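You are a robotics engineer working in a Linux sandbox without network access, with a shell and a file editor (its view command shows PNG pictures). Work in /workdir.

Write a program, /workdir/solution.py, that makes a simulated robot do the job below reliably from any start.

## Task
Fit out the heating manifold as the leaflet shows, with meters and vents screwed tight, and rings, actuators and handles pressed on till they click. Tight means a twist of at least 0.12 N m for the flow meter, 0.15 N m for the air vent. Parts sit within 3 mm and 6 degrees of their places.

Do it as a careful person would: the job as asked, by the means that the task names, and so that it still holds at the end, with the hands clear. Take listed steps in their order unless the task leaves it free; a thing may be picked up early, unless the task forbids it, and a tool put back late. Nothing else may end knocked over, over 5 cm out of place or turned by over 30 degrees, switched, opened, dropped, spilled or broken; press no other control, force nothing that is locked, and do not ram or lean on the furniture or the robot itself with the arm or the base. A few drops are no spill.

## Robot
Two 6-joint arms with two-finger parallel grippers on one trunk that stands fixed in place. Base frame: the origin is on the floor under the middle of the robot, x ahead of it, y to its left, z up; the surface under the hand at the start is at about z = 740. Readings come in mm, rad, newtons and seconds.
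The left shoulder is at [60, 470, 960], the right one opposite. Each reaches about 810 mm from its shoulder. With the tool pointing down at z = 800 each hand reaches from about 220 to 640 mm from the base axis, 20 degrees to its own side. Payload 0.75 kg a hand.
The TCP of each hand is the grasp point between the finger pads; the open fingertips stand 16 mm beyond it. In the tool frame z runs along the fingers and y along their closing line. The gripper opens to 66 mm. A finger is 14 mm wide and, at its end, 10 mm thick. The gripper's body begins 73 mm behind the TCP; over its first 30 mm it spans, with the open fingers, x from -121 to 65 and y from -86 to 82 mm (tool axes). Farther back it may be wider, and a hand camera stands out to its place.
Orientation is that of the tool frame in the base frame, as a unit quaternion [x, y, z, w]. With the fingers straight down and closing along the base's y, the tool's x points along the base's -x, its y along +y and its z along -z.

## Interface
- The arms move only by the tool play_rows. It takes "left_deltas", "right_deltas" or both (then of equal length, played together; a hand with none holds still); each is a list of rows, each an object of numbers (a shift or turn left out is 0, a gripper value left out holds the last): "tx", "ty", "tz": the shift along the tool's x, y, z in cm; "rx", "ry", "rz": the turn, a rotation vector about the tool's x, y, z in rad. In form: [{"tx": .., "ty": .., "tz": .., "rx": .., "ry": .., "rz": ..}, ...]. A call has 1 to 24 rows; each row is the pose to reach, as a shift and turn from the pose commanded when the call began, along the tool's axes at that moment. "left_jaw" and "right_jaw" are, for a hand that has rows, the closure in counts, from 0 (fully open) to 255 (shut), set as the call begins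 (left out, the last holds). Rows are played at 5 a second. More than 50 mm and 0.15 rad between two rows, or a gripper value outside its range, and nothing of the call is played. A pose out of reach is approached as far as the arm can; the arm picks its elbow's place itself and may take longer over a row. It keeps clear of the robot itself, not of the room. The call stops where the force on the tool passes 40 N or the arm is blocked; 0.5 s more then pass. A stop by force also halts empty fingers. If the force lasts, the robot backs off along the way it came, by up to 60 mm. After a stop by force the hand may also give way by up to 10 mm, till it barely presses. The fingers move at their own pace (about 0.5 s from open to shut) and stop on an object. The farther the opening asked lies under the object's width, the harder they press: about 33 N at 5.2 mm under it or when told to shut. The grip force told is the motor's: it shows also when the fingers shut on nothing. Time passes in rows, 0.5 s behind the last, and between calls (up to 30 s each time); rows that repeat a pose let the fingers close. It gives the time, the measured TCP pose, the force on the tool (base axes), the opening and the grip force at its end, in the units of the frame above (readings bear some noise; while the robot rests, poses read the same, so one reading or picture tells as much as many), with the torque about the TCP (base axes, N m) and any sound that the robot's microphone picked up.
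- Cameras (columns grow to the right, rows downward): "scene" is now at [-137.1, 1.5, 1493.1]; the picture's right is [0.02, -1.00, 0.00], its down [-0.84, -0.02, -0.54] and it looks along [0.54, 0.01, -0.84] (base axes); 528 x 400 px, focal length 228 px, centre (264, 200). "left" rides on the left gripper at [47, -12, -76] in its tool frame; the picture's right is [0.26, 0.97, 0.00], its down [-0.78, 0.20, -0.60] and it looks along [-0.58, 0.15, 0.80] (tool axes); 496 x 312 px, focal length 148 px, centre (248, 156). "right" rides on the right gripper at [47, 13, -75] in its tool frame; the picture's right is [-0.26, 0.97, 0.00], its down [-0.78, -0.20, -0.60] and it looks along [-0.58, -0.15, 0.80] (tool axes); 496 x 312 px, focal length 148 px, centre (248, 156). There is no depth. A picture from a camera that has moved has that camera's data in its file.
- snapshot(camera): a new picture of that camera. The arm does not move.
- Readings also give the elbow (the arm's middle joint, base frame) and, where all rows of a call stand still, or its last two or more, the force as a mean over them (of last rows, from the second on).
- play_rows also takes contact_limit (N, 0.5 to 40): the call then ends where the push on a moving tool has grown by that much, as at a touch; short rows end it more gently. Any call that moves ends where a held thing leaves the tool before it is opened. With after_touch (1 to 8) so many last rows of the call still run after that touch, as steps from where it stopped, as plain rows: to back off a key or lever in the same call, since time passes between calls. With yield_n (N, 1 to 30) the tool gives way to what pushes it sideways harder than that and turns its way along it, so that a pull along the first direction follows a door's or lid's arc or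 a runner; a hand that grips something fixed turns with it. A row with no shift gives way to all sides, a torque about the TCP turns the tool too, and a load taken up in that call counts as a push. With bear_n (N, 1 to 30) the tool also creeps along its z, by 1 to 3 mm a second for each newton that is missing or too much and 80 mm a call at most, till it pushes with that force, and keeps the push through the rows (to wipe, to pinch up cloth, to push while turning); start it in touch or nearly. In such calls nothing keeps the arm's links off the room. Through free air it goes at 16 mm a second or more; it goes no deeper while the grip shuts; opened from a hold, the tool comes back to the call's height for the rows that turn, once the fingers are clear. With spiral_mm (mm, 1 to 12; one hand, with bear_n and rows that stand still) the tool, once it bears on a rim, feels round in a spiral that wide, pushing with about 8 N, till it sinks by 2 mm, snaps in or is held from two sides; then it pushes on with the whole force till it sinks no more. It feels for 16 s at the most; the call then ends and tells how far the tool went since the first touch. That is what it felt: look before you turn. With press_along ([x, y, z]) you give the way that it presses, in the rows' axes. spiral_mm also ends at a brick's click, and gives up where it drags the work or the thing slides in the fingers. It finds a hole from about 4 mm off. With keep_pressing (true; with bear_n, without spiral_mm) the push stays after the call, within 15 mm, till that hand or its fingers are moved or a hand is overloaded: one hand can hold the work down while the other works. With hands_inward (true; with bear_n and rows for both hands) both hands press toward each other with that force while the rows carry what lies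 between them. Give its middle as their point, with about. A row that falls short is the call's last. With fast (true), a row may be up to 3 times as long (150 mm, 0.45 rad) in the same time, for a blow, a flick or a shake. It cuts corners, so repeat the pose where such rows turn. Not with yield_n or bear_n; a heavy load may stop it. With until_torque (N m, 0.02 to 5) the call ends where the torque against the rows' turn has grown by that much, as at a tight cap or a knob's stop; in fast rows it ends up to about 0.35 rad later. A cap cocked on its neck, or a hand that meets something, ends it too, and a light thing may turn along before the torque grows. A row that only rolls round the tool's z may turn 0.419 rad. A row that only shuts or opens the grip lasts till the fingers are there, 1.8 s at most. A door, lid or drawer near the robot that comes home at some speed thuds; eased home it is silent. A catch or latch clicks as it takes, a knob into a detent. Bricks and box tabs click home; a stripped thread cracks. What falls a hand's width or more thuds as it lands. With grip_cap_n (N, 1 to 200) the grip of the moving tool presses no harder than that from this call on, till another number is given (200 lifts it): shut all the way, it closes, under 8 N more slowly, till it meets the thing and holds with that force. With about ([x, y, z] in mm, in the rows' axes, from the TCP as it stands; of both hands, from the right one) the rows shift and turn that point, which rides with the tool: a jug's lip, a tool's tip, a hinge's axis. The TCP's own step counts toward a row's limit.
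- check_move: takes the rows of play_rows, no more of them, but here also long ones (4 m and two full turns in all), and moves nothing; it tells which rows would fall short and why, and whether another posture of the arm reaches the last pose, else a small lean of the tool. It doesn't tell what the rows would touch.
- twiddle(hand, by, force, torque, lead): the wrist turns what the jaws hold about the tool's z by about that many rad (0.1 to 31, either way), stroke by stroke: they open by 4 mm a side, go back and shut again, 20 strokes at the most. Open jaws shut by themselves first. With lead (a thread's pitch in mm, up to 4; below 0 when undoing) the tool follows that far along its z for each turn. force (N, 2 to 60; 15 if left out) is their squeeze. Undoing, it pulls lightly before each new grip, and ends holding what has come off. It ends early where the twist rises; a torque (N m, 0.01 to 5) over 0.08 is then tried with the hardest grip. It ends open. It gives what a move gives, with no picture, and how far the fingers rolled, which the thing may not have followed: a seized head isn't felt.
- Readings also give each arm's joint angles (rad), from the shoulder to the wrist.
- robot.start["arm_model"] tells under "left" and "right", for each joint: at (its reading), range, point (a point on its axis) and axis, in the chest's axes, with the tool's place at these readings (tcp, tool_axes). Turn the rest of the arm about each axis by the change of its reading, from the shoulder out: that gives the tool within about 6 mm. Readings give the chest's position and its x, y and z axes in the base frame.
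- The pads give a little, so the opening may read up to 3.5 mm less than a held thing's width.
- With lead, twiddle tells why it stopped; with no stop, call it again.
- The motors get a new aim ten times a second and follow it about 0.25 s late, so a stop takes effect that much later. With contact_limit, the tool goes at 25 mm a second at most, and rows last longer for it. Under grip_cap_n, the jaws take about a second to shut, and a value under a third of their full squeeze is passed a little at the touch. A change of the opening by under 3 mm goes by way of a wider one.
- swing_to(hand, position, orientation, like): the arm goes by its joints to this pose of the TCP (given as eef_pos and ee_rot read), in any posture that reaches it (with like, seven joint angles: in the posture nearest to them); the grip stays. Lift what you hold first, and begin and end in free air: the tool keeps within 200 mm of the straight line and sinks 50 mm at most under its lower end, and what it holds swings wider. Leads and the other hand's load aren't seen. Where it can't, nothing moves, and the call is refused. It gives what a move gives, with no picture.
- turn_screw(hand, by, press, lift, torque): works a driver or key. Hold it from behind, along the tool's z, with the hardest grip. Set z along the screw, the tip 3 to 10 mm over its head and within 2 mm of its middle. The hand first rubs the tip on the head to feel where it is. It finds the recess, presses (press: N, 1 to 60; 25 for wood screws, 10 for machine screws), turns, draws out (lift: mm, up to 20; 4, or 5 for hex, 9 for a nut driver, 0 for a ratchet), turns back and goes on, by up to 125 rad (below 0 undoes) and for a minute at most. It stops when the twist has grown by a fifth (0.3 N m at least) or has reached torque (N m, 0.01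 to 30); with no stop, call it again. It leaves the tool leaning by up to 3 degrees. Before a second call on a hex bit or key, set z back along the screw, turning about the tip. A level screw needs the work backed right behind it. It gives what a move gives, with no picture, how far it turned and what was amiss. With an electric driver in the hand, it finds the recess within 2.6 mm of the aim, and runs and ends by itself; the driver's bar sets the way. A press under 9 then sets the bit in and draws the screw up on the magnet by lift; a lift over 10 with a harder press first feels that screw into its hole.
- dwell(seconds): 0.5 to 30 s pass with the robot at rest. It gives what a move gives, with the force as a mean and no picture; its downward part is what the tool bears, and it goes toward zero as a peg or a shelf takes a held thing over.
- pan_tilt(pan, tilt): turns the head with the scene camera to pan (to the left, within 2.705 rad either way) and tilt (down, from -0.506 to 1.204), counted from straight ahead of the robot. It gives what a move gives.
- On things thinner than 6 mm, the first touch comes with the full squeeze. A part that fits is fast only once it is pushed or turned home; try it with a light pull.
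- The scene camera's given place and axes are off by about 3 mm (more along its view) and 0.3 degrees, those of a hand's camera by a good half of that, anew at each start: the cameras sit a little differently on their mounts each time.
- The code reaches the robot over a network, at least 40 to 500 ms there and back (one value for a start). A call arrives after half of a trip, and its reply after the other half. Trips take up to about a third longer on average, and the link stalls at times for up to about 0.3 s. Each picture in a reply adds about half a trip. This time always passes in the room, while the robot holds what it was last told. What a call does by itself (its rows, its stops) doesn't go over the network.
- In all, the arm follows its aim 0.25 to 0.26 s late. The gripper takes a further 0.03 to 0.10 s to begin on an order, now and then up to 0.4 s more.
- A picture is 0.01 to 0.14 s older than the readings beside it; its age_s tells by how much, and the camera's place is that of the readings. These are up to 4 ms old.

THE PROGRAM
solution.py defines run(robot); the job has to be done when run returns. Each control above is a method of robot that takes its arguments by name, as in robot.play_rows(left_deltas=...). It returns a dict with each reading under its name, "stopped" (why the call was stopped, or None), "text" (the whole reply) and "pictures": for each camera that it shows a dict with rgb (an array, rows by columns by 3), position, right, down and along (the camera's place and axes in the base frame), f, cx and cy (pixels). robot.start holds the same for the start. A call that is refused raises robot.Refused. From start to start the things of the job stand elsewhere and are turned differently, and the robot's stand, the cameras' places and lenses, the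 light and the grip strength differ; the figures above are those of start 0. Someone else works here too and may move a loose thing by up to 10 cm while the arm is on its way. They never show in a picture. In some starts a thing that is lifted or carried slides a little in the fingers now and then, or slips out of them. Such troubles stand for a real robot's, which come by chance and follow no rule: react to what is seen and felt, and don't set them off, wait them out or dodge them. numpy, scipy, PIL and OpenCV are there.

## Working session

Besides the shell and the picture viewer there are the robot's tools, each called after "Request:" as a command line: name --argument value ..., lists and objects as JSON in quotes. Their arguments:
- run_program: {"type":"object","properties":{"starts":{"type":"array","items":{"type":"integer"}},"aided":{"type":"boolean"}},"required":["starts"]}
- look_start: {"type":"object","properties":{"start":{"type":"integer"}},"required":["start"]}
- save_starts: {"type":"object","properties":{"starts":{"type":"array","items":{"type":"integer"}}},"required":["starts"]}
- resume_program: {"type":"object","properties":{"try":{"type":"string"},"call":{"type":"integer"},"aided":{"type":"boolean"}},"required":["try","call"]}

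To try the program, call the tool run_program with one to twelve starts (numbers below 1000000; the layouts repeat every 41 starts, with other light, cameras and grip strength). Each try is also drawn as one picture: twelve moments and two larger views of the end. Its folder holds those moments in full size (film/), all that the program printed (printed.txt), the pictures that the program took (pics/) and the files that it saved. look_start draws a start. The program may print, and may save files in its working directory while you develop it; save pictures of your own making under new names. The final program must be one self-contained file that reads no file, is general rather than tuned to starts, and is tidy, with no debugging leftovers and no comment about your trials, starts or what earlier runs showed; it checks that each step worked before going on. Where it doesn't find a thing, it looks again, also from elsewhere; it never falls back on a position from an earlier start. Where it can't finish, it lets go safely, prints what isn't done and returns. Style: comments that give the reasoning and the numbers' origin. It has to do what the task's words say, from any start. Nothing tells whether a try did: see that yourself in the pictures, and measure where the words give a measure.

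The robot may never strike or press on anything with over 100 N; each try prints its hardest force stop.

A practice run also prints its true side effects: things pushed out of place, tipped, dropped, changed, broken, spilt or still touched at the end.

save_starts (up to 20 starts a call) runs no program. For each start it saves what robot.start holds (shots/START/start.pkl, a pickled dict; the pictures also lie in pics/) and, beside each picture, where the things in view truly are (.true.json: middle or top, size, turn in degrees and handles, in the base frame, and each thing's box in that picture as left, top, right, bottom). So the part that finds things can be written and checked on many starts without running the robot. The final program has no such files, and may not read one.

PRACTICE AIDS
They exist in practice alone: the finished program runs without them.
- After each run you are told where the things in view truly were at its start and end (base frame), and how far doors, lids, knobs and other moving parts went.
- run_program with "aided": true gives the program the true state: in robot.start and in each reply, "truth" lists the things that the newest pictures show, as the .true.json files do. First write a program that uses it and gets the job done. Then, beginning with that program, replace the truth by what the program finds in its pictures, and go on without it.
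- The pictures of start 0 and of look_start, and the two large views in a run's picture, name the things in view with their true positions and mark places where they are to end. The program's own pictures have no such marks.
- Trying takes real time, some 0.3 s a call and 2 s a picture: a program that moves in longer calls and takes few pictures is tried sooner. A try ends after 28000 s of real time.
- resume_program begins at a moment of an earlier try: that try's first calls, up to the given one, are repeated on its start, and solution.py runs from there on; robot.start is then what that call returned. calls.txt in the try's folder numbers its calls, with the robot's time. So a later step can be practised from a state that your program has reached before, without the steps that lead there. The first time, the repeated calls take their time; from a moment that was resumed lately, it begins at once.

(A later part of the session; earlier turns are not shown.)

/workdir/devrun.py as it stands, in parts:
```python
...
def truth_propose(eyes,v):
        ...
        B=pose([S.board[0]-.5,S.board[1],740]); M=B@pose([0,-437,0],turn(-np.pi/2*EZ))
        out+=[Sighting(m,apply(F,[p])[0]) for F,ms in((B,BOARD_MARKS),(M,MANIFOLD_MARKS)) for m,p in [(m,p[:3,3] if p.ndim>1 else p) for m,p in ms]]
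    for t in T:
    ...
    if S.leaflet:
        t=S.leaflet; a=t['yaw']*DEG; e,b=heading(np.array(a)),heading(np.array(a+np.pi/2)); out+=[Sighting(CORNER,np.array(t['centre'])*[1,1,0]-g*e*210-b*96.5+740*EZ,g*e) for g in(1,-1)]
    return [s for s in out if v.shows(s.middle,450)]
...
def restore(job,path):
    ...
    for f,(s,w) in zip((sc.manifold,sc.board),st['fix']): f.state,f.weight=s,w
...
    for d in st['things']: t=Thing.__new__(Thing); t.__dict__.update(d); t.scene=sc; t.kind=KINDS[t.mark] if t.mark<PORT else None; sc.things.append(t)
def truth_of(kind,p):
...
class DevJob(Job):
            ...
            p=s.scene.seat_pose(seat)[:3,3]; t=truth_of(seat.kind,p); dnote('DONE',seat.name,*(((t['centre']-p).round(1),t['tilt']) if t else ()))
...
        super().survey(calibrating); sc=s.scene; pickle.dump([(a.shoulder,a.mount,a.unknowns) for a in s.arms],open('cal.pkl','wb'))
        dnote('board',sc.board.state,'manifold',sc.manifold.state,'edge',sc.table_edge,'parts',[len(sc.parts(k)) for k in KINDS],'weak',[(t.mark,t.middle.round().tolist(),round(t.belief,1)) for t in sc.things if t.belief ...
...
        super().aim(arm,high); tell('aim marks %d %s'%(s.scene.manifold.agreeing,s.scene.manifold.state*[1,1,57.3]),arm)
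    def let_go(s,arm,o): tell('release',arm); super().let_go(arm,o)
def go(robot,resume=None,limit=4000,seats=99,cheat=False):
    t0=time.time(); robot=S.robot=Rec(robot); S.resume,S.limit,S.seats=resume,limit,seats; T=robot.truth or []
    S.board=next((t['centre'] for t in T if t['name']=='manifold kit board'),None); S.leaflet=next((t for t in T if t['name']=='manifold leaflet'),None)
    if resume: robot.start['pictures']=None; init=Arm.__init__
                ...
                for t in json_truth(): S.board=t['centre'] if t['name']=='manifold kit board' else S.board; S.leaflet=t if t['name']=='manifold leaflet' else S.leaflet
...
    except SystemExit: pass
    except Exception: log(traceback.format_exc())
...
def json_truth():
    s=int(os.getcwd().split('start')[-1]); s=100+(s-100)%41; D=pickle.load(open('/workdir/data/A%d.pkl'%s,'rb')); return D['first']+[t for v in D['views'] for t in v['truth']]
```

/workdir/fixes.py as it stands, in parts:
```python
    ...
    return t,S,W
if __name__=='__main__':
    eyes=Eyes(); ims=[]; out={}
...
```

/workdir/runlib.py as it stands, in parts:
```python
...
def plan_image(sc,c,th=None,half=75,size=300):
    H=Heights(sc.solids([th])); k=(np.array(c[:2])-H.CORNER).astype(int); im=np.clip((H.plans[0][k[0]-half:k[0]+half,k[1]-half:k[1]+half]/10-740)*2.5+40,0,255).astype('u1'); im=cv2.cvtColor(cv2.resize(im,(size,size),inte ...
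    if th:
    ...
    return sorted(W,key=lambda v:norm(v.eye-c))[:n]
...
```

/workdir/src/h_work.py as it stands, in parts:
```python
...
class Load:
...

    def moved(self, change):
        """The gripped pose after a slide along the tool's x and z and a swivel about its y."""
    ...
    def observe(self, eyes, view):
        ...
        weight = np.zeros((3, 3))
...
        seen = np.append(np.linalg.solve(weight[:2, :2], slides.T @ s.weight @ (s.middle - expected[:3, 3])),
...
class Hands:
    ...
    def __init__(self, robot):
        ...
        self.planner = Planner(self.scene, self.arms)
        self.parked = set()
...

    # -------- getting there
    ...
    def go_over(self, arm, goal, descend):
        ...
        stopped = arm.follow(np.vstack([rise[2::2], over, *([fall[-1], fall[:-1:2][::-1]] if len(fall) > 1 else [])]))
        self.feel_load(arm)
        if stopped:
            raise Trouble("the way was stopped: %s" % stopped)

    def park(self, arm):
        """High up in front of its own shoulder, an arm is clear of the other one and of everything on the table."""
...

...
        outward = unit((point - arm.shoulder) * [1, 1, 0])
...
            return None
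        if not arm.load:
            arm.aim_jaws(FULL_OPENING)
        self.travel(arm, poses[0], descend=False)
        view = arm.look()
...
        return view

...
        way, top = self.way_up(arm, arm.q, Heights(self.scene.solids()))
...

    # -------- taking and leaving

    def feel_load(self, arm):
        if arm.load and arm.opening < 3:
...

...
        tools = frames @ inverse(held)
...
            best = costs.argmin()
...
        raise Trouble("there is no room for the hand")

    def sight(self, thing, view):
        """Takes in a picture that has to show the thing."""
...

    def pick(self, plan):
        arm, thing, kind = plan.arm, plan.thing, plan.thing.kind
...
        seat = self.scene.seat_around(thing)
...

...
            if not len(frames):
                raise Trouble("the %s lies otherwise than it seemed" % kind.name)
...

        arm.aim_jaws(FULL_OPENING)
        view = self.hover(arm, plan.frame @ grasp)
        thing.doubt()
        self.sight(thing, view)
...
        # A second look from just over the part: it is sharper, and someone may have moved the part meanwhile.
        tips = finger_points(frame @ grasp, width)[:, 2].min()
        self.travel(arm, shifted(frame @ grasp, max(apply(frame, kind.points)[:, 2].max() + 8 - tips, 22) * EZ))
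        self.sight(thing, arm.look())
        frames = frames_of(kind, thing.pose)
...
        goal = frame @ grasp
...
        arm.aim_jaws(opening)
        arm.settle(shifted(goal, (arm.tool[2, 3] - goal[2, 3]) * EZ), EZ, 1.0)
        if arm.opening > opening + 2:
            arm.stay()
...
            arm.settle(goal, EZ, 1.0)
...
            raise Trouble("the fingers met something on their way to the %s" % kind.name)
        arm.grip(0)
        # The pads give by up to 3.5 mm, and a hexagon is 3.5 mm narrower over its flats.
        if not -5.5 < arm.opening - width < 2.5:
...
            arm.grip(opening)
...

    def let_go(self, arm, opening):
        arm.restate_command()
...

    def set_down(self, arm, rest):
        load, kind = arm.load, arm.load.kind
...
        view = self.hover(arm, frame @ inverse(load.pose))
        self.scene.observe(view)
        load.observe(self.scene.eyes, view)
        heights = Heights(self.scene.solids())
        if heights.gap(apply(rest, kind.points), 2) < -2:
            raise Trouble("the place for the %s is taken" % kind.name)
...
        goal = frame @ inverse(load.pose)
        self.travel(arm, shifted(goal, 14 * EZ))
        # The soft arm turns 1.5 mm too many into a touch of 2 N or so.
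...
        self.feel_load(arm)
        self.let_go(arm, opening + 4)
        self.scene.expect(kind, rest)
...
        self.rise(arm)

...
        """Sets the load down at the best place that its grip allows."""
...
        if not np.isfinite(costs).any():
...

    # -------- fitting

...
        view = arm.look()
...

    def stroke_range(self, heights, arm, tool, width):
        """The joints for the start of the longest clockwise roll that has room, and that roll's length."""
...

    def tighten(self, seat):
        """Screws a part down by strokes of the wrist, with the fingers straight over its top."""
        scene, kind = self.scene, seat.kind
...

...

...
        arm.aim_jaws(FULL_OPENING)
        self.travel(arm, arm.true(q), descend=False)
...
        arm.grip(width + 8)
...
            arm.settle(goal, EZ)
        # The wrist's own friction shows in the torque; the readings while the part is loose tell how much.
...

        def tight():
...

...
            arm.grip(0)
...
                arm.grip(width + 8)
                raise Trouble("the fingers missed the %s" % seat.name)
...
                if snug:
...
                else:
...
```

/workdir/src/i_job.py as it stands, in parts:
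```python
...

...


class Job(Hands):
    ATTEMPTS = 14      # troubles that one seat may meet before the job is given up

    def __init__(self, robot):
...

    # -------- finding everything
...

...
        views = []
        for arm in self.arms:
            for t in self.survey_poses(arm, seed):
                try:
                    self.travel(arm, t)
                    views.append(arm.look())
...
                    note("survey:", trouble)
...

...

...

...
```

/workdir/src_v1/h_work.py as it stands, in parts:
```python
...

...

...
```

```bash
cd /workdir; python - <<'EOF'
p='src/h_work.py'; s=open(p).read()
def rep(a,b):
    global s
    assert s.count(a)==1,(s.count(a),a)
    s=s.replace(a,b)
def between(a,b,new):
    global s
    i=s.index(a); j=s.index(b,i) if b else len(s); s=s[:i]+new+s[j:]
between("    def contains(self","    def moved(","")
rep("weight[:2, :2], weight[2, 2] = slides.T @ s.weight @ slides, swivel @ s.axis_weight @ swivel","weight[:2, :2], weight[2, 2] = slides.T @ s.weight @ slides, swivel @ s.axis_weight @ swivel + 1e-3")
rep('''        self.parked = set()
''','''        self.parked = set()
        self.last_seen = {}      # for each kind, where a part of it was last in a hand
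''')
rep('''        if stopped:
            raise Trouble("the way was stopped: %s" % stopped)
        self.feel_load(arm)
''','''        self.feel_load(arm)
        if stopped:
            raise Trouble("the way was stopped: %s" % stopped)
''')
rep('''    def rise(self, arm, **options):
        """Goes straight up till the hand is free to travel."""
        way, top = self.way_up(arm, arm.q, Heights(self.scene.solids()))
        if top:
            return arm.follow(way[np.r_[1:top:2, top]], **options)
''','''    def look_over(self, point, yaw=0.0, back=0.0, arm=None, search=True):
        """Takes in a picture of a point from above. With yaw 0 the camera looks away from the arm's shoulder."""
        arm = arm or min(self.arms, key=lambda arm: norm(arm.shoulder - point))
        outward = unit((point - arm.shoulder) * [1, 1, 0])
        yaw += np.arctan2(*outward[1::-1])
        # The camera looks 36 degrees past the fingers, so they hang before the point; if that is too far out, nearer in.
        poses = np.array([pointing_down([*(point - back * heading(yaw) - inward * outward)[:2], max(point[2] + 90, TABLE_Z + 135)],
                                        yaw, lean * outward) for inward in [*range(0, 200, 20), -40, -80] for lean in (0.0, 0.3)])
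        poses = poses[arm.reaches(poses) & (Heights(self.scene.solids()).gap(apply(poses, BODY), 4) > -60)]
        if not len(poses):
            return None
        if not arm.load:
            arm.aim_jaws(FULL_OPENING)
        self.travel(arm, poses[0], descend=False)
        view = arm.look()
        self.scene.observe(view, search)
        return view

    def rise(self, arm):
        """Goes straight up till the hand is free to travel; returns why it was stopped, or None."""
        way, top = self.way_up(arm, arm.q, Heights(self.scene.solids()))
        return arm.follow(way[np.r_[1:top:2, top]]) if top else None
''')
between("    def feel_load(","    def sight(",'''    def feel_load(self, arm):
        if arm.load and arm.opening < 3:
            kind, arm.load = arm.load.kind, None
            self.last_seen[kind] = arm.tool[:3, 3] * [1, 1, 0] + TABLE_Z * EZ
            raise Trouble("the %s slipped out" % kind.name)

    def best_tool(self, arm, heights, frames, held, span, rise=60 * EZ):
        """Of the frames that a part may take, the one that suits the hand best, and the opening to work with."""
        tools = frames @ inverse(held)
        for eased in (False, True):
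            costs = self.planner.rate([arm], heights, tools, span, rise, eased)[0] + 0.1 * apart(tools, arm.tool)[1]
            best = costs.argmin()
            if np.isfinite(costs[best]):
                room = heights.room(tools[best:best + 1], span, 2.7 * eased)[0]
                return frames[best], min(span + 2 * heights.PLAY[room - 1], FULL_OPENING)
        raise Trouble("there is no room for the hand")

''')
between("    def pick(self","    def let_go(",'''    def pick(self, plan):
        arm, thing, kind = plan.arm, plan.thing, plan.thing.kind
        grasp, held, width, span, _ = plan.grasp
        seat = self.scene.seat_around(thing)
        self.last_seen[kind] = thing.middle

        def choose(frames):
            if not len(frames):
                raise Trouble("the %s lies otherwise than it seemed" % kind.name)
            return self.best_tool(arm, Heights(self.scene.solids([thing], seat)), frames, inverse(grasp), span,
                                  self.planner.rise_from(seat) if seat else 60 * EZ)

        arm.aim_jaws(FULL_OPENING)
        view = self.hover(arm, plan.frame @ grasp)
        thing.doubt()
        self.sight(thing, view)
        frame, _ = choose(frames_of(kind, thing.pose))
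        # A second look from just over the part: it is sharper, and someone may have moved the part meanwhile.
        tips = finger_points(frame @ grasp, width)[:, 2].min()
        self.travel(arm, shifted(frame @ grasp, max(apply(frame, kind.points)[:, 2].max() + 8 - tips, 22) * EZ))
        self.sight(thing, arm.look())
        frames = frames_of(kind, thing.pose)
        frame, opening = choose(frames[apart(frames, frame)[1] < 0.45])
        goal = frame @ grasp
        # Should this fail, the next plan will rather try another way.
        self.planner.setbacks.append(goal)
        arm.aim_jaws(opening)
        arm.settle(shifted(goal, (arm.tool[2, 3] - goal[2, 3]) * EZ), EZ, 1.0)
        if arm.opening > opening + 2:
            arm.stay()
        stopped = arm.move(goal, 8)
        if not stopped:
            arm.settle(goal, EZ, 1.0)
        if stopped or arm.tool[2, 3] - goal[2, 3] > 3.5:
            raise Trouble("the fingers met something on their way to the %s" % kind.name)
        arm.grip(0)
        # The pads give by up to 3.5 mm, and a hexagon is 3.5 mm narrower over its flats.
        if not -5.5 < arm.opening - width < 2.5:
            closed = arm.opening
            arm.grip(opening)
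            raise Trouble("the fingers closed to %.0f mm on the %s, not to %.0f" % (closed, kind.name, width))
        # Closing squares the part up with the pads; what remains of the hand's miss is a slide and a swivel.
        load, missed = Load(kind, inverse(held), width), inverse(arm.tool) @ goal @ inverse(held)
        slide, swivel = missed[:3, 3] - load.pose[:3, 3], rotvec(missed[:3, :3] @ load.pose[:3, :3].T)[1]
        load.pose = load.gripped = load.moved([slide[0], slide[2], swivel])
        if thing.axis[2] < 0.999 or span != width:
            load.spreads = np.array([1.3, 1.3, 0.07])
        arm.load = load
        self.scene.forget(thing)
        self.lift(arm, seat)
        self.planner.setbacks.pop()

    def lift(self, arm, seat):
        """Takes the load up, first drawing it out of a seat or from under the manifold if it lies there."""
        if seat:
            shifts = [(seat.entry + seat.guide + 10) * self.scene.seat_pose(seat)[:3, 2]]
        else:
            heights, points = Heights(self.scene.solids()), apply(arm.tool @ arm.load.pose, arm.load.kind.points)
            shifts = [reach * heading(azimuth) for reach in range(0, 70, 10) for azimuth in np.arange(12) * 30 * DEG]
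            shift = next((s for s in shifts if heights.gap(points + s + 45 * EZ, 0) > 0 and self.planner.rate(
                [arm], heights, shifted(arm.tool, s + 15 * EZ)[None], arm.load.width, 45 * EZ, True) < np.inf), 0 * EZ)
            shifts = [15 * EZ, shift + 15 * EZ] if shift.any() else [24 * EZ]
        stopped = any(arm.move(goal, 8) for goal in [shifted(arm.tool, s) for s in shifts]) or self.rise(arm)
        self.feel_load(arm)
        if stopped:
            raise Trouble("the lift was stopped: %s" % arm.reply["stopped"])

''')
between("    def set_down(","    def stroke_range(",'''    def set_down(self, arm, rest):
        load, kind = arm.load, arm.load.kind
        frame, _ = self.best_tool(arm, Heights(self.scene.solids()), frames_of(kind, rest), load.pose, load.width)
        view = self.hover(arm, frame @ inverse(load.pose))
        self.scene.observe(view)
        load.observe(self.scene.eyes, view)
        heights = Heights(self.scene.solids())
        if heights.gap(apply(rest, kind.points), 2) < -2:
            raise Trouble("the place for the %s is taken" % kind.name)
        frame, opening = self.best_tool(arm, heights, frames_of(kind, rest), load.pose, load.width)
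        goal = frame @ inverse(load.pose)
        self.travel(arm, shifted(goal, 14 * EZ))
        # The soft arm turns 1.5 mm too many into a touch of 2 N or so.
        if not arm.move(shifted(goal, -1.5 * EZ), 4) and arm.tool[2, 3] > goal[2, 3] + 1.8:
            arm.settle(goal, EZ, 4.0)
        self.feel_load(arm)
        self.let_go(arm, opening + 4)
        self.scene.expect(kind, rest)
        self.last_seen[kind] = rest[:3, 3]
        self.rise(arm)

    def put_away(self, arm, avoid=None):
        """Sets the load down at the best place that its grip allows."""
        load, kind, heights = arm.load, arm.load.kind, Heights(self.scene.solids())
        places = self.planner.resting_places(heights, kind, kind.rests, avoid)
        # At worst it is let go just as it hangs under upright fingers, when these or it are nearly down.
        for cost, rest in places[::3]:
            hanging = pointing_down(0 * EZ, np.arctan2(*(rest[:3, 3] - arm.shoulder)[1::-1])) @ load.pose
            up = max(-apply(hanging, kind.points)[:, 2].min(), FINGER_TIP + 4) - kind.lowest(rest[:3, :3])
            places.append((cost + 8, shifted(hanging, rest[:3, 3] + up * EZ)))
        costs = [cost + self.planner.rate([arm], heights, frames_of(kind, rest) @ inverse(load.pose), load.width).min()
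                 for cost, rest in places]
        if not np.isfinite(costs).any():
            raise Trouble("there is no place for the %s" % kind.name)
        self.set_down(arm, places[np.argmin(costs)][1])

    # -------- fitting

    def aim(self, arm, high):
        """Finds the manifold and the load anew in a picture; from high up, the hand looks on till the manifold is sure."""
        view = arm.look()
        self.scene.observe(view, search=False)
        if arm.load:
            arm.load.observe(self.scene.eyes, view)
        for yaw in (0.0, 1.0, -1.0, 2.0) * high:
            if self.scene.manifold.missed == 0 and self.scene.manifold.agreeing >= 2:
                return
            self.look_over(apply(self.scene.manifold.pose, [[-90, 0, 100]])[0], yaw, 60, arm, search=False)
        if high:
            raise Trouble("the manifold isn't where it was")

    def fit(self, arm, seat):
        scene, load, mouth = self.scene, arm.load, seat.entry + seat.guide

        def goal(out):
            """The tool pose at which the part is this far out of its place."""
            return shifted(scene.manifold.pose @ local, out * axis) @ inverse(load.pose)

        def remaining():
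            return (arm.tool @ load.pose - scene.seat_pose(seat))[:3, 3] @ axis

        scene.manifold.doubt(1.0)
        for high in (True, False):
            frame, opening = self.best_tool(arm, Heights(scene.solids(bare=seat)), frames_of(seat.kind, scene.seat_pose(seat)),
                                            load.pose, load.width, self.planner.rise_from(seat))
            local, axis = inverse(scene.manifold.pose) @ frame, frame[:3, 2] * np.sign(frame[:3, 2] @ scene.seat_pose(seat)[:3, 2])
            self.travel(arm, goal(mouth + 12 + 6 * high), descend=not high)
            self.aim(arm, high)
        arm.move(goal(mouth + 5), 4)
        arm.settle(goal(mouth + 5), axis)
        arm.clicked = False
        self.trace("over", arm, remaining())  # DEV
        # 6 mm too far on a rim are under 10 N on the soft arm, so the way in is tried in such stages.
        for out in sorted({max(out, seat.thread) for out in (mouth - 6, seat.entry - 6, 0)}, reverse=True):
            arm.move(goal(out), 6 if out > seat.entry - 7 and remaining() < mouth else 3)
            self.feel_load(arm)
            self.trace("stage %d" % out, arm, remaining())  # DEV
            if remaining() > out + 3:
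                break
        # An upright part that is well into its hole drops the rest of the way; the others have to be pushed home.
        drops = not seat.clicks and seat.kind is not CAP
        near = seat.thread + (0.4 * (seat.entry - seat.thread) if drops else 2.5)
        push = dict(press_along=(-axis @ arm.tool[:3, :3]).tolist())
        if remaining() > near and not arm.clicked:
            arm.stay(2, bear_n=12, spiral_mm=4.5, **push)
            self.trace("spiral", arm, remaining())  # DEV
        for force in (14, 20, 26) if seat.clicks else () if drops else (8,):
            if not arm.clicked and remaining() < 6:
                arm.stay(6, bear_n=force, **push)
                self.trace("push %d" % force, arm, remaining())  # DEV
        scene.manifold.doubt(1.5)
        self.feel_load(arm)
        if not (arm.clicked if seat.clicks else remaining() < near + 0.5):
            short = remaining()
            self.planner.setbacks.append(goal(0))
            arm.move(goal(mouth + 10), 6)
            load.spreads = np.maximum(load.spreads, [2.0, 2.0, 0.08])
            raise Trouble("the %s stuck %.0f mm short" % (seat.name, short))
        self.let_go(arm, opening)
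        seat.filled, seat.done = True, seat.clicks
        self.rise(arm)

    def inspect(self, seat):
        """Makes sure by pictures that a part sits in its place; if it doesn't, it counts as loose again."""
        scene, sightings = self.scene, []
        allowed = 2.6 + 1.6 * seat.thread * (seat.turned < 2 * np.pi)
        for yaw in (0.0, 1.3, -1.3, 2.2):
            view = self.look_over(scene.seat_pose(seat)[:3, 3], yaw, 70, search=False)
            t = scene.seat_pose(seat)
            axis = t[:3, 2]
            guesses = [Sighting(seat.kind.index, t[:3, 3] + out * axis, axis, t[:3, 1]) for out in (0, 7)]
            s = max(scene.eyes.refine(view, guesses, 3), key=lambda s: s.seen) if view else guesses[0]
            # Where on the seat's axis the part is seen, if it is on that axis.
            out = axis @ s.weight @ (s.middle - t[:3, 3]) / misfit(axis, s.weight)
            self.trace("inspect seen %.2f out %.1f sd %.1f off %.1f tilt %.0f" % (s.seen, out, misfit(axis, s.weight) ** -0.5, misfit(s.middle - t[:3, 3] - out * axis, loosened(s.weight, 1.0)), angle(s.axis, axis) / DEG), seat)  # DEV
            if s.seen > 0.5 and misfit(s.middle - t[:3, 3] - out * axis, loosened(s.weight, 1.0)) < 12 and angle(s.axis, axis) < 0.3:
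                sightings.append((out, misfit(axis, s.weight)))
                outs, weights = np.transpose(sightings)
                if np.average(outs, weights=weights) + (yaw < 2) * weights.sum() ** -0.5 < allowed:
                    return
        seat.filled = seat.done = False
        seat.turned, self.last_seen[seat.kind] = 0.0, t[:3, 3]
        scene.expect(seat.kind, t)
        raise Trouble("the %s doesn't sit in its place" % seat.name)

''')
between("    def tighten(",None,'''    def tighten(self, seat):
        """Screws a part down by strokes of the wrist, with the fingers straight over its top."""
        scene, kind = self.scene, seat.kind
        # The width held and the TCP's height over the foot. A meter is held just over its hexagon,
        # since a weak grip slips on its thin tube at little more than the twist that is asked for.
        width, hold = (19.5, 43) if kind is METER else (30.4, 59)

        def grip_point():
            return scene.seat_pose(seat)[:3, 3] + (hold - kind.length / 2) * EZ

        arm = min(self.arms, key=lambda arm: norm(arm.shoulder - grip_point()))
        q, stroke = self.stroke_range(Heights(scene.solids(bare=seat)), arm, pointing_down(grip_point()), width)
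        arm.aim_jaws(FULL_OPENING)
        self.travel(arm, arm.true(q), descend=False)
        self.aim(arm, False)
        goal = pose(grip_point(), arm.true(q)[:3, :3])
        above = shifted(goal, (kind.length + seat.thread + 3 + FINGER_TIP - hold) * EZ)
        arm.grip(width + 8)
        arm.move(above)
        arm.settle(above, EZ, 1.0)
        if not arm.move(goal, 8):
            arm.settle(goal, EZ)
        # The wrist's own friction shows in the torque; the readings while the part is loose tell how much.
        loose, snug, limit = [0.06], [], seat.turned + 4.5 * 2 * np.pi

        def tight():
            """Readings scatter by 0.03 N m, so one has to be far over the mark, a few well over it, or many just over it."""
            return any(len(snug) >= least and np.mean(snug[-count:]) > factor * seat.torque
                       for least, count, factor in ((2, 1, 2.3), (4, 3, 1.6), (12, 8, 1.1)))

        while not tight() and seat.turned < limit and len(snug) < 20:
            arm.grip(0)
            if abs(arm.opening - width) > 4.5:
                arm.grip(width + 8)
                raise Trouble("the fingers missed the %s" % seat.name)
            left = stroke
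            while not tight() and left > 0.05:
                # The thread has three turns; then the twist rises within half a rad, so that bit goes in short steps.
                if snug:
                    went = arm.roll(min(0.12, left), 0.13)
                else:
                    went = arm.roll(left, 0.3 if seat.turned + left < 17 else 0.12, until_torque=seat.torque)
                twist = arm.moment[2] - np.median(loose)
                if arm.reply["stopped"] or twist > 0.6 * seat.torque:
                    snug.append(max(twist, 0))
                elif len(snug) < 3 or max(twist, *snug[-2:]) < 0.6 * seat.torque:
                    loose, snug = loose + [arm.moment[2]], []
                else:
                    snug.append(twist)
                # Fingers that slip for long work their way off the part, so they take it anew after 0.6 rad.
                seat.turned, left = seat.turned + went, min(left - max(went, 0.05), 0.6 if snug else np.inf)
                note("twist", round(seat.turned, 2), round(arm.moment[2], 3), arm.reply["stopped"] and "STOP", arm.reply[arm.side + "_finger_force"], arm.robot.yaw(kind, arm))  # DEV
            self.let_go(arm, width + 8)
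            if not tight():
                arm.roll((q[5] - arm.q[5]) * arm.sign, 0.4)
        scene.manifold.doubt(1.5)
        self.rise(arm)
        if not tight():
            raise Trouble("the %s doesn't get tight" % seat.name)
        if seat.turned < 16:      # too early for three turns: it may be cocked
            self.inspect(seat)

    def trace(self, *words):  # DEV
        pass  # DEV
''')
open(p,'w').write(s)

p='src/i_job.py'; s=open(p).read()
between("    def survey(self)",None,'''    def survey_views(self, seed):
        views = []
        for arm in self.arms:
            for t in self.survey_poses(arm, seed):
                try:
                    self.travel(arm, t)
                    views.append(arm.look())
                except self.troubles as trouble:
                    note("survey:", trouble)
        return views

    def survey(self, calibrating):
        """Finds the kit afresh, at first also calibrating the arms; if that fails, takes more pictures from elsewhere."""
        views, self.scene.located = [], False
        for seed in range(3):
            views += self.survey_views(seed)
            if calibrating:
                pairs, miss = calibrate(self.arms, views)
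                note("calibration: %d pairs agree, to %.2f mm" % (pairs, miss))
                if pairs < 600 or miss > 1.2:
                    continue
                self.scene.table_edge = cloth_edge(views)
            self.scene.things = []
            for view in views:
                self.scene.observe(view)
            if self.scene.locate():
                return
        raise NotFound("the manifold and the board were not found")

    def search(self, kind, attempt):
        """Looks all over the work area, outward from where a part of this kind was last, till a new one turns up."""
        board, manifold = self.scene.board.pose, self.scene.manifold.pose
        points = np.vstack([apply(board, [[x, y, 0] for y in (-200, -60, 80, 220, 340) for x in (-130, 10, 150)]),
                            apply(manifold, [[x, y, 0] for x in (-90, 30, 150) for y in (-140, 0, 130)])])
        known, last = self.scene.parts(kind), self.last_seen.get(kind, board[:3, 3])
        for point in [last] + sorted(points, key=lambda point: norm(point - last)):
            self.look_over(point, (0.0, 1.6, -1.6, 2.6)[attempt % 4], 30)
            if any(thing.belief > 0.8 and thing not in known for thing in self.scene.parts(kind)):
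                return

    # -------- going on

    def advance(self, seat, attempt):
        """Takes the next step toward a finished seat."""
        if seat.filled:
            self.inspect(seat)
            if seat.thread:
                self.tighten(seat)
            seat.done = True
            return
        plan = self.planner.next_step(seat)
        if plan is None:
            things = self.scene.parts(seat.kind)
            for thing in things:
                self.look_over(thing.middle, attempt % 3 - 1.0)
            if not things or attempt > 1:
                self.search(seat.kind, attempt)
            raise Trouble("no %s could be got at" % seat.kind.name)
        note("%s: the %s arm takes the %s at %s" % (seat.name, plan.arm.side, plan.thing.kind.name, plan.thing.middle.round()))
        self.pick(plan)
        if plan.rest is not None:
            self.set_down(plan.arm, plan.rest)
        elif plan.seat is None:
            self.put_away(plan.arm, plan.avoid)
        else:
            try:
                self.fit(plan.arm, seat)
            except Trouble as trouble:
                if not plan.arm.load or self.scene.lost:
                    raise
                note(trouble)
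                self.fit(plan.arm, seat)

    def recover(self):
        """Brings the hands back to free air, empty, and looks at what is under them."""
        for arm in self.arms:
            if arm not in self.parked:
                if arm.jaw == 255 and not arm.load:
                    arm.grip(arm.opening + 8)
                self.rise(arm)
        if self.scene.lost:
            self.survey(calibrating=False)
        for arm in self.arms:
            if arm.load:
                self.feel_load(arm)
                self.put_away(arm)
            if arm not in self.parked:
                arm.aim_jaws(FULL_OPENING)
                arm.stay(3)
                self.scene.observe(arm.look())

    def complete(self, seat):
        """Works at a seat till it is done, or has met too many troubles."""
        attempt, shaken = 0, False
        self.planner.setbacks = []
        for _ in range(3 * self.ATTEMPTS):
            if seat.done or attempt == self.ATTEMPTS:
                break
            try:
                if shaken or self.scene.lost:
                    self.recover()
                    shaken = False
                self.advance(seat, attempt)
            except self.troubles as trouble:
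                note(trouble)
                attempt, shaken = attempt + 1, True
        return seat.done

    def work(self):
        self.survey(calibrating=True)
        if all(self.complete(seat) for seat in self.scene.seats):
            # What merely sits in or on its place may have been shifted by the later steps.
            for seat in self.scene.seats:
                if seat.kind in (THERMOMETER, CAP):
                    seat.done = False
                    self.complete(seat)

    def withdraw(self):
        """Leaves the hands empty and clear of the work, whatever has gone before."""
        for _ in range(3):
            try:
                if self.scene.located and any(arm.load or arm.jaw == 255 for arm in self.arms):
                    self.recover()
                for arm in self.arms:
                    self.park(arm)
                return
            except (NotFound, *self.troubles) as trouble:
                note(trouble)


def run(robot):
    job = Job(robot)
    try:
        job.work()
    except NotFound as trouble:
        note(trouble)
    finally:
        job.withdraw()
        for seat in job.scene.seats:
            if not seat.done:
                print("not done:", seat.name)
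''')
rep('''class Job(Hands):
    ATTEMPTS = 14      # troubles that one seat may meet before the job is given up
''','''class NotFound(Exception):
    """The kit could not be made out, so nothing more can be done."""


class Job(Hands):
    ATTEMPTS = 14      # troubles that one seat may meet before the job is given up

    def __init__(self, robot):
        super().__init__(robot)
        self.troubles = (Trouble, robot.Refused, np.linalg.LinAlgError)
''')
open(p,'w').write(s)

p='devrun.py'; s=open(p).read()
rep("for m,p in ms]","for m,p in [(m,p[:3,3] if p.ndim>1 else p) for m,p in ms]]")
rep("out.append(Sighting(CORNER,np.array(t['centre'])*[1,1,0]-e*210-b*96.5+740*EZ,e))","out+=[Sighting(CORNER,np.array(t['centre'])*[1,1,0]-g*e*210-b*96.5+740*EZ,g*e) for g in(1,-1)]")
rep("    sc.table_edge=st['edge']\n","    sc.table_edge=st['edge']; sc.located=True\n")
rep('''    def survey(s):
        if S.resume: return restore(s,S.resume)
        super().survey(); sc=s.scene;''','''    def trace(s,tag,arm,left=None):
        if left is None:
            p=s.scene.seat_pose(arm)[:3,3]; t=truth_of(arm.kind,p); dnote('  ',tag,*(((t['centre']-p).round(1),t['tilt']) if t else ()))
        else: tell('%s left %.1f F %s'%(tag,left,arm.force.round()),arm)
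    def survey(s,calibrating):
        if S.resume and calibrating: return restore(s,S.resume)
        if not calibrating: dnote('RESURVEY',s.scene.manifold.missed,s.scene.board.missed)
        super().survey(calibrating); sc=s.scene;''')
rep('''    def aim(s,arm,view):
        super().aim(arm,view); tell('aim marks %d %s'%(s.scene.manifold_marks_seen,''','''    def aim(s,arm,high):
        super().aim(arm,high); tell('aim marks %d %s'%(s.scene.manifold.agreeing,''')
rep("        job.work()\n","        job.work(); job.withdraw()\n")
open(p,'w').write(s)
p='runlib.py'; s=open(p).read()
rep("        sc.table_edge=st['edge']\n","        sc.table_edge=st['edge']; sc.located=True\n")
rep("sc.solids(without=th)","sc.solids([th])")
i=s.index("def why("); s=s[:i]+'''def why(P,sc,th):
    kind=th.kind; H=Heights(sc.solids([th])); g=P.any_grasp[kind]; F=frames_of(kind,th.pose); T=(F[:,None]@g['tool']).reshape(-1,4,4); W=np.tile(g['span'],len(F))
    m=(-T[:,2,2]>np.cos(58*DEG))&(np.abs(T[:,2,1])<.7); T,W=T[m],W[m]; r=np.any([a.reaches(T) for a in P.arms],0); b=H.gap(apply(T,BODY),3)>6; f=H.gap(finger_points(T,W),0)>1.2
    return 'lean %d reach %d body %d fingers %d reach+body %d reach+fingers %d body+fingers %d all %d'%(m.sum(),r.sum(),b.sum(),f.sum(),(r&b).sum(),(r&f).sum(),(b&f).sum(),(r&b&f).sum())
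'''
open(p,'w').write(s)
EOF
cat > tplan.py <<'EOF'
"""offline: plans for every layout from the truth"""
from runlib import *
import f_scene
f_scene.Eyes=lambda:None
FIX=pickle.load(open('/workdir/data/fixes.pkl','rb'))
def add(sc,k,c,a=EZ,w=EY):
    s=Sighting(k,c,a,w,.5,.01); s.seen=3; t=Thing(s,sc); sc.things.append(t); return t
def scene_of(T,fx={}):
    sc=Scene(); b=[t for t in T if t['name']=='manifold kit board'][0]['centre']; sc.board.state=np.array([b[0]-.5,b[1],0]); sc.manifold.state=np.array([b[0]-.5,b[1]-437,-np.pi/2]); sc.table_edge=b[0]-202; sc.located=True
    for t in T:
        c=np.array(t['centre'],float)
        if t['name'] in NAMES:
            k=NAMES.index(t['name']); w=heading(np.array(t['yaw']*DEG)); a=turn(w*t['tilt']*DEG)@EZ
            if tuple(t['centre']) in fx:
                P=fx[tuple(t['centre'])][0]
                if k not in(6,7) or t['tilt']<80: a,w=P[:3,2],P[:3,1]
                elif a@P[:3,2]<0: a=-a
            add(sc,k,c,a,w)
        elif 'pack' in t['name']: add(sc,PACK,c)
        elif t['name']=='manifold leaflet':
            a=t['yaw']*DEG; e,bb=heading(np.array(a)),heading(np.array(a+np.pi/2))
            for g in(1,-1): add(sc,CORNER,c*[1,1,0]-g*e*210-bb*96.5+740*EZ,g*e)
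    return sc
def truth(s):
    D=pickle.load(open('/workdir/data/A%d.pkl'%s,'rb')); T=[]
    for t in D['first']+[t for v in D['views'] for t in v['truth']]:
        if not any(t['name']==u['name'] and norm(np.subtract(t['centre'],u['centre']))<6 for u in T): T.append(t)
    arms=[Kinematics(s,*a) for s,a in zip(('left','right'),D['arms'])]
    for a,n in zip(arms,('left','right')): a.side=n
    return arms,T
class Dry(Hands):
    def __init__(s,P): s.planner,s.scene=P,P.scene
    def set_down(s,arm,rest): s.rest=rest
IMS=[]
def play(P,sc,tag,seats=None):
    o=[]; D=Dry(P)
    for seat in seats or sc.seats:
        for n in range(8):
            if not sc.parts(seat.kind): o.append('none'); break
            p=P.next_step(seat)
            if p is None:
                th=sc.parts(seat.kind)[0]; o.append('\n  FAIL %s %s tilt %.0f %s\n'%(seat.name,th.middle-sc.board.pose[:3,3],angle(th.axis,EZ)/DEG,why(P,sc,th))); IMS.append(text(plan_image(sc,th.middle,th,110),tag)); sc.forget(th); break
            th=p.thing; g=p.grasp; name='%s%s%d:%.1f'%(th.kind.name[-6:-2].strip(),p.arm.side[0].upper(),round(angle(g['held'][:3,2],-EZ)/DEG),p.cost)
            if p.avoid is not None and th.middle is p.avoid: IMS.append(text(plan_image(sc,th.middle,th,110),tag+' rescue'))
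            sc.forget(th)
            if p.seat: o.append(name+'.' if p.cost>3.2 else '.'); break
            if p.rest is None:
                p.arm.load=Load(th.kind,inverse(g['held']),g['width']); D.put_away(p.arm,p.avoid); p.rest=D.rest
                o.append('[%s %s%+.0f>%d]'%('RESCUE' if th.middle is p.avoid else 'CLEAR',name,g['span']-g['width'],round(angle(p.rest[:3,2],EZ)/DEG)))
            else: o.append(name+'>%d'%round(angle(p.rest[:3,2],EZ)/DEG) if p.cost>7.5 or angle(p.rest[:3,2],EZ)>.1 else '>')
            add(sc,th.mark,p.rest[:3,3],p.rest[:3,2],p.rest[:3,1])
        else: o.append('LOOP')
        seat.filled=True
    return ''.join(x if len(x)==1 else ' '+x+' ' for x in o)
if __name__=='__main__':
    P=None
    for s in map(int,sys.argv[1:]):
        arms,T=truth(s); sc=scene_of(T,FIX[s]); t0=time.process_time()
        if P is None: P=Planner(sc,arms); print({k.name:(len(P.square[k]),len(g)) for k,g in P.any_grasp.items()},time.process_time()-t0)
        P.scene,P.arms=sc,arms; o=play(P,sc,str(s))
        print(s,sc.board.state[:2],'%.0fs'%(time.process_time()-t0),o,flush=True)
        if IMS: grid(IMS,5,'v/fail.png')
EOF
python tplan.py 107 118
```

```text
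{'flow meter': (696, 2226), 'lock ring': (369, 741), 'valve insert': (359, 1439), 'actuator': (370, 743), 'air vent': (555, 1110), 'thermometer': (456, 991), 'blue handle': (1913, 9410), 'red handle': (1913, 9410), 'inlet cap': (370, 743)} 1.2467590929999999
107 [501.5  95. ] 36s .>.>..>. [CLEAR tuatL8:0.0+0>0]  [CLEAR tuatL16:0.1+0>0] >..>.>.>.>.>....>. handR32:3.4.  
  FAIL red handle on the red bar at -153 [  91.5  -203.     10.25] tilt 0 lean 7116 reach 2000 body 389 fingers 826 reach+body 0 reach+fingers 10 body+fingers 144 all 0
  et cR48:8.6>90 . et cL40:4.6. 
118 [451.5  95. ] 27s .>.>...>.>.>.>..>.>....>. 
  FAIL blue handle on the blue bar at -153 [ 104.5  -200.     10.25] tilt 0 lean 7116 reach 3034 body 159 fingers 792 reach+body 1 reach+fingers 154 body+fingers 21 all 0
 >. et cR56:4.3.  et cL32:3.3. 
```

```bash
cd /workdir; tail -3 ml/d1.log; ls; wc -l src/*.py; ps aux | grep python | head
```

```text
13000 1101 heat 1.320 fp 1.554 |R 5.2% 2.55 8.9 15.3 |S 8.1% 2.83 10.5 32.1 |M 11.8% 3.45 13.0 0.0  VAL heat 1.065 fp 1.348 |R 5.6% 2.27 8.0 12.6 |S 9.7% 2.73 9.4 34.0 |M 4.6% 3.14 12.8 0.0
14000 1179 heat 1.293 fp 1.488 |R 5.6% 2.47 8.7 14.8 |S 8.0% 2.80 10.5 31.8 |M 11.3% 3.48 13.2 0.0  VAL heat 0.920 fp 1.026 |R 3.9% 2.22 8.2 13.4 |S 8.4% 2.65 8.9 32.9 |M 7.3% 3.08 12.9 0.0
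15000 1277 heat 1.293 fp 1.477 |R 5.1% 2.44 8.6 14.7 |S 8.9% 2.81 10.5 31.1 |M 11.2% 3.40 13.1 0.0  VAL heat 0.908 fp 0.990 |R 2.2% 2.26 8.5 12.4 |S 7.3% 2.55 9.8 33.0 |M 8.2% 3.00 12.5 0.0
F0.pkl
G0.pkl
__pycache__
collect.py
data
dataA.py
dev.py
devrun.py
ex.py
fixes.py
gauge.py
ml
mont.py
old
pics
plans.pkl
runlib.py
runs
shots
solution.py
src
src_v1
start0
stats.py
t10.py
t11.py
t12.py
t13.py
t14.py
t15.py
t16.py
t17.py
t18.py
t19.py
t30.py
t31.py
t32.py
t33.py
t34.py
t35.py
t36.py
t37.py
t4.py
t5.py
t6.py
t7.py
t8.py
t9.py
tplan.py
v
vis.py
   109 src/a_base.py
   299 src/b_arm.py
   107 src/c_calib.py
   127 src/d_kit.py
   147 src/e_net.py
   317 src/f_scene.py
   316 src/g_plan.py
   426 src/h_work.py
   171 src/i_job.py
  2019 total
agent     6643  0.0  0.0   4320  2644 ?        S    21:32   0:00 grep python
```

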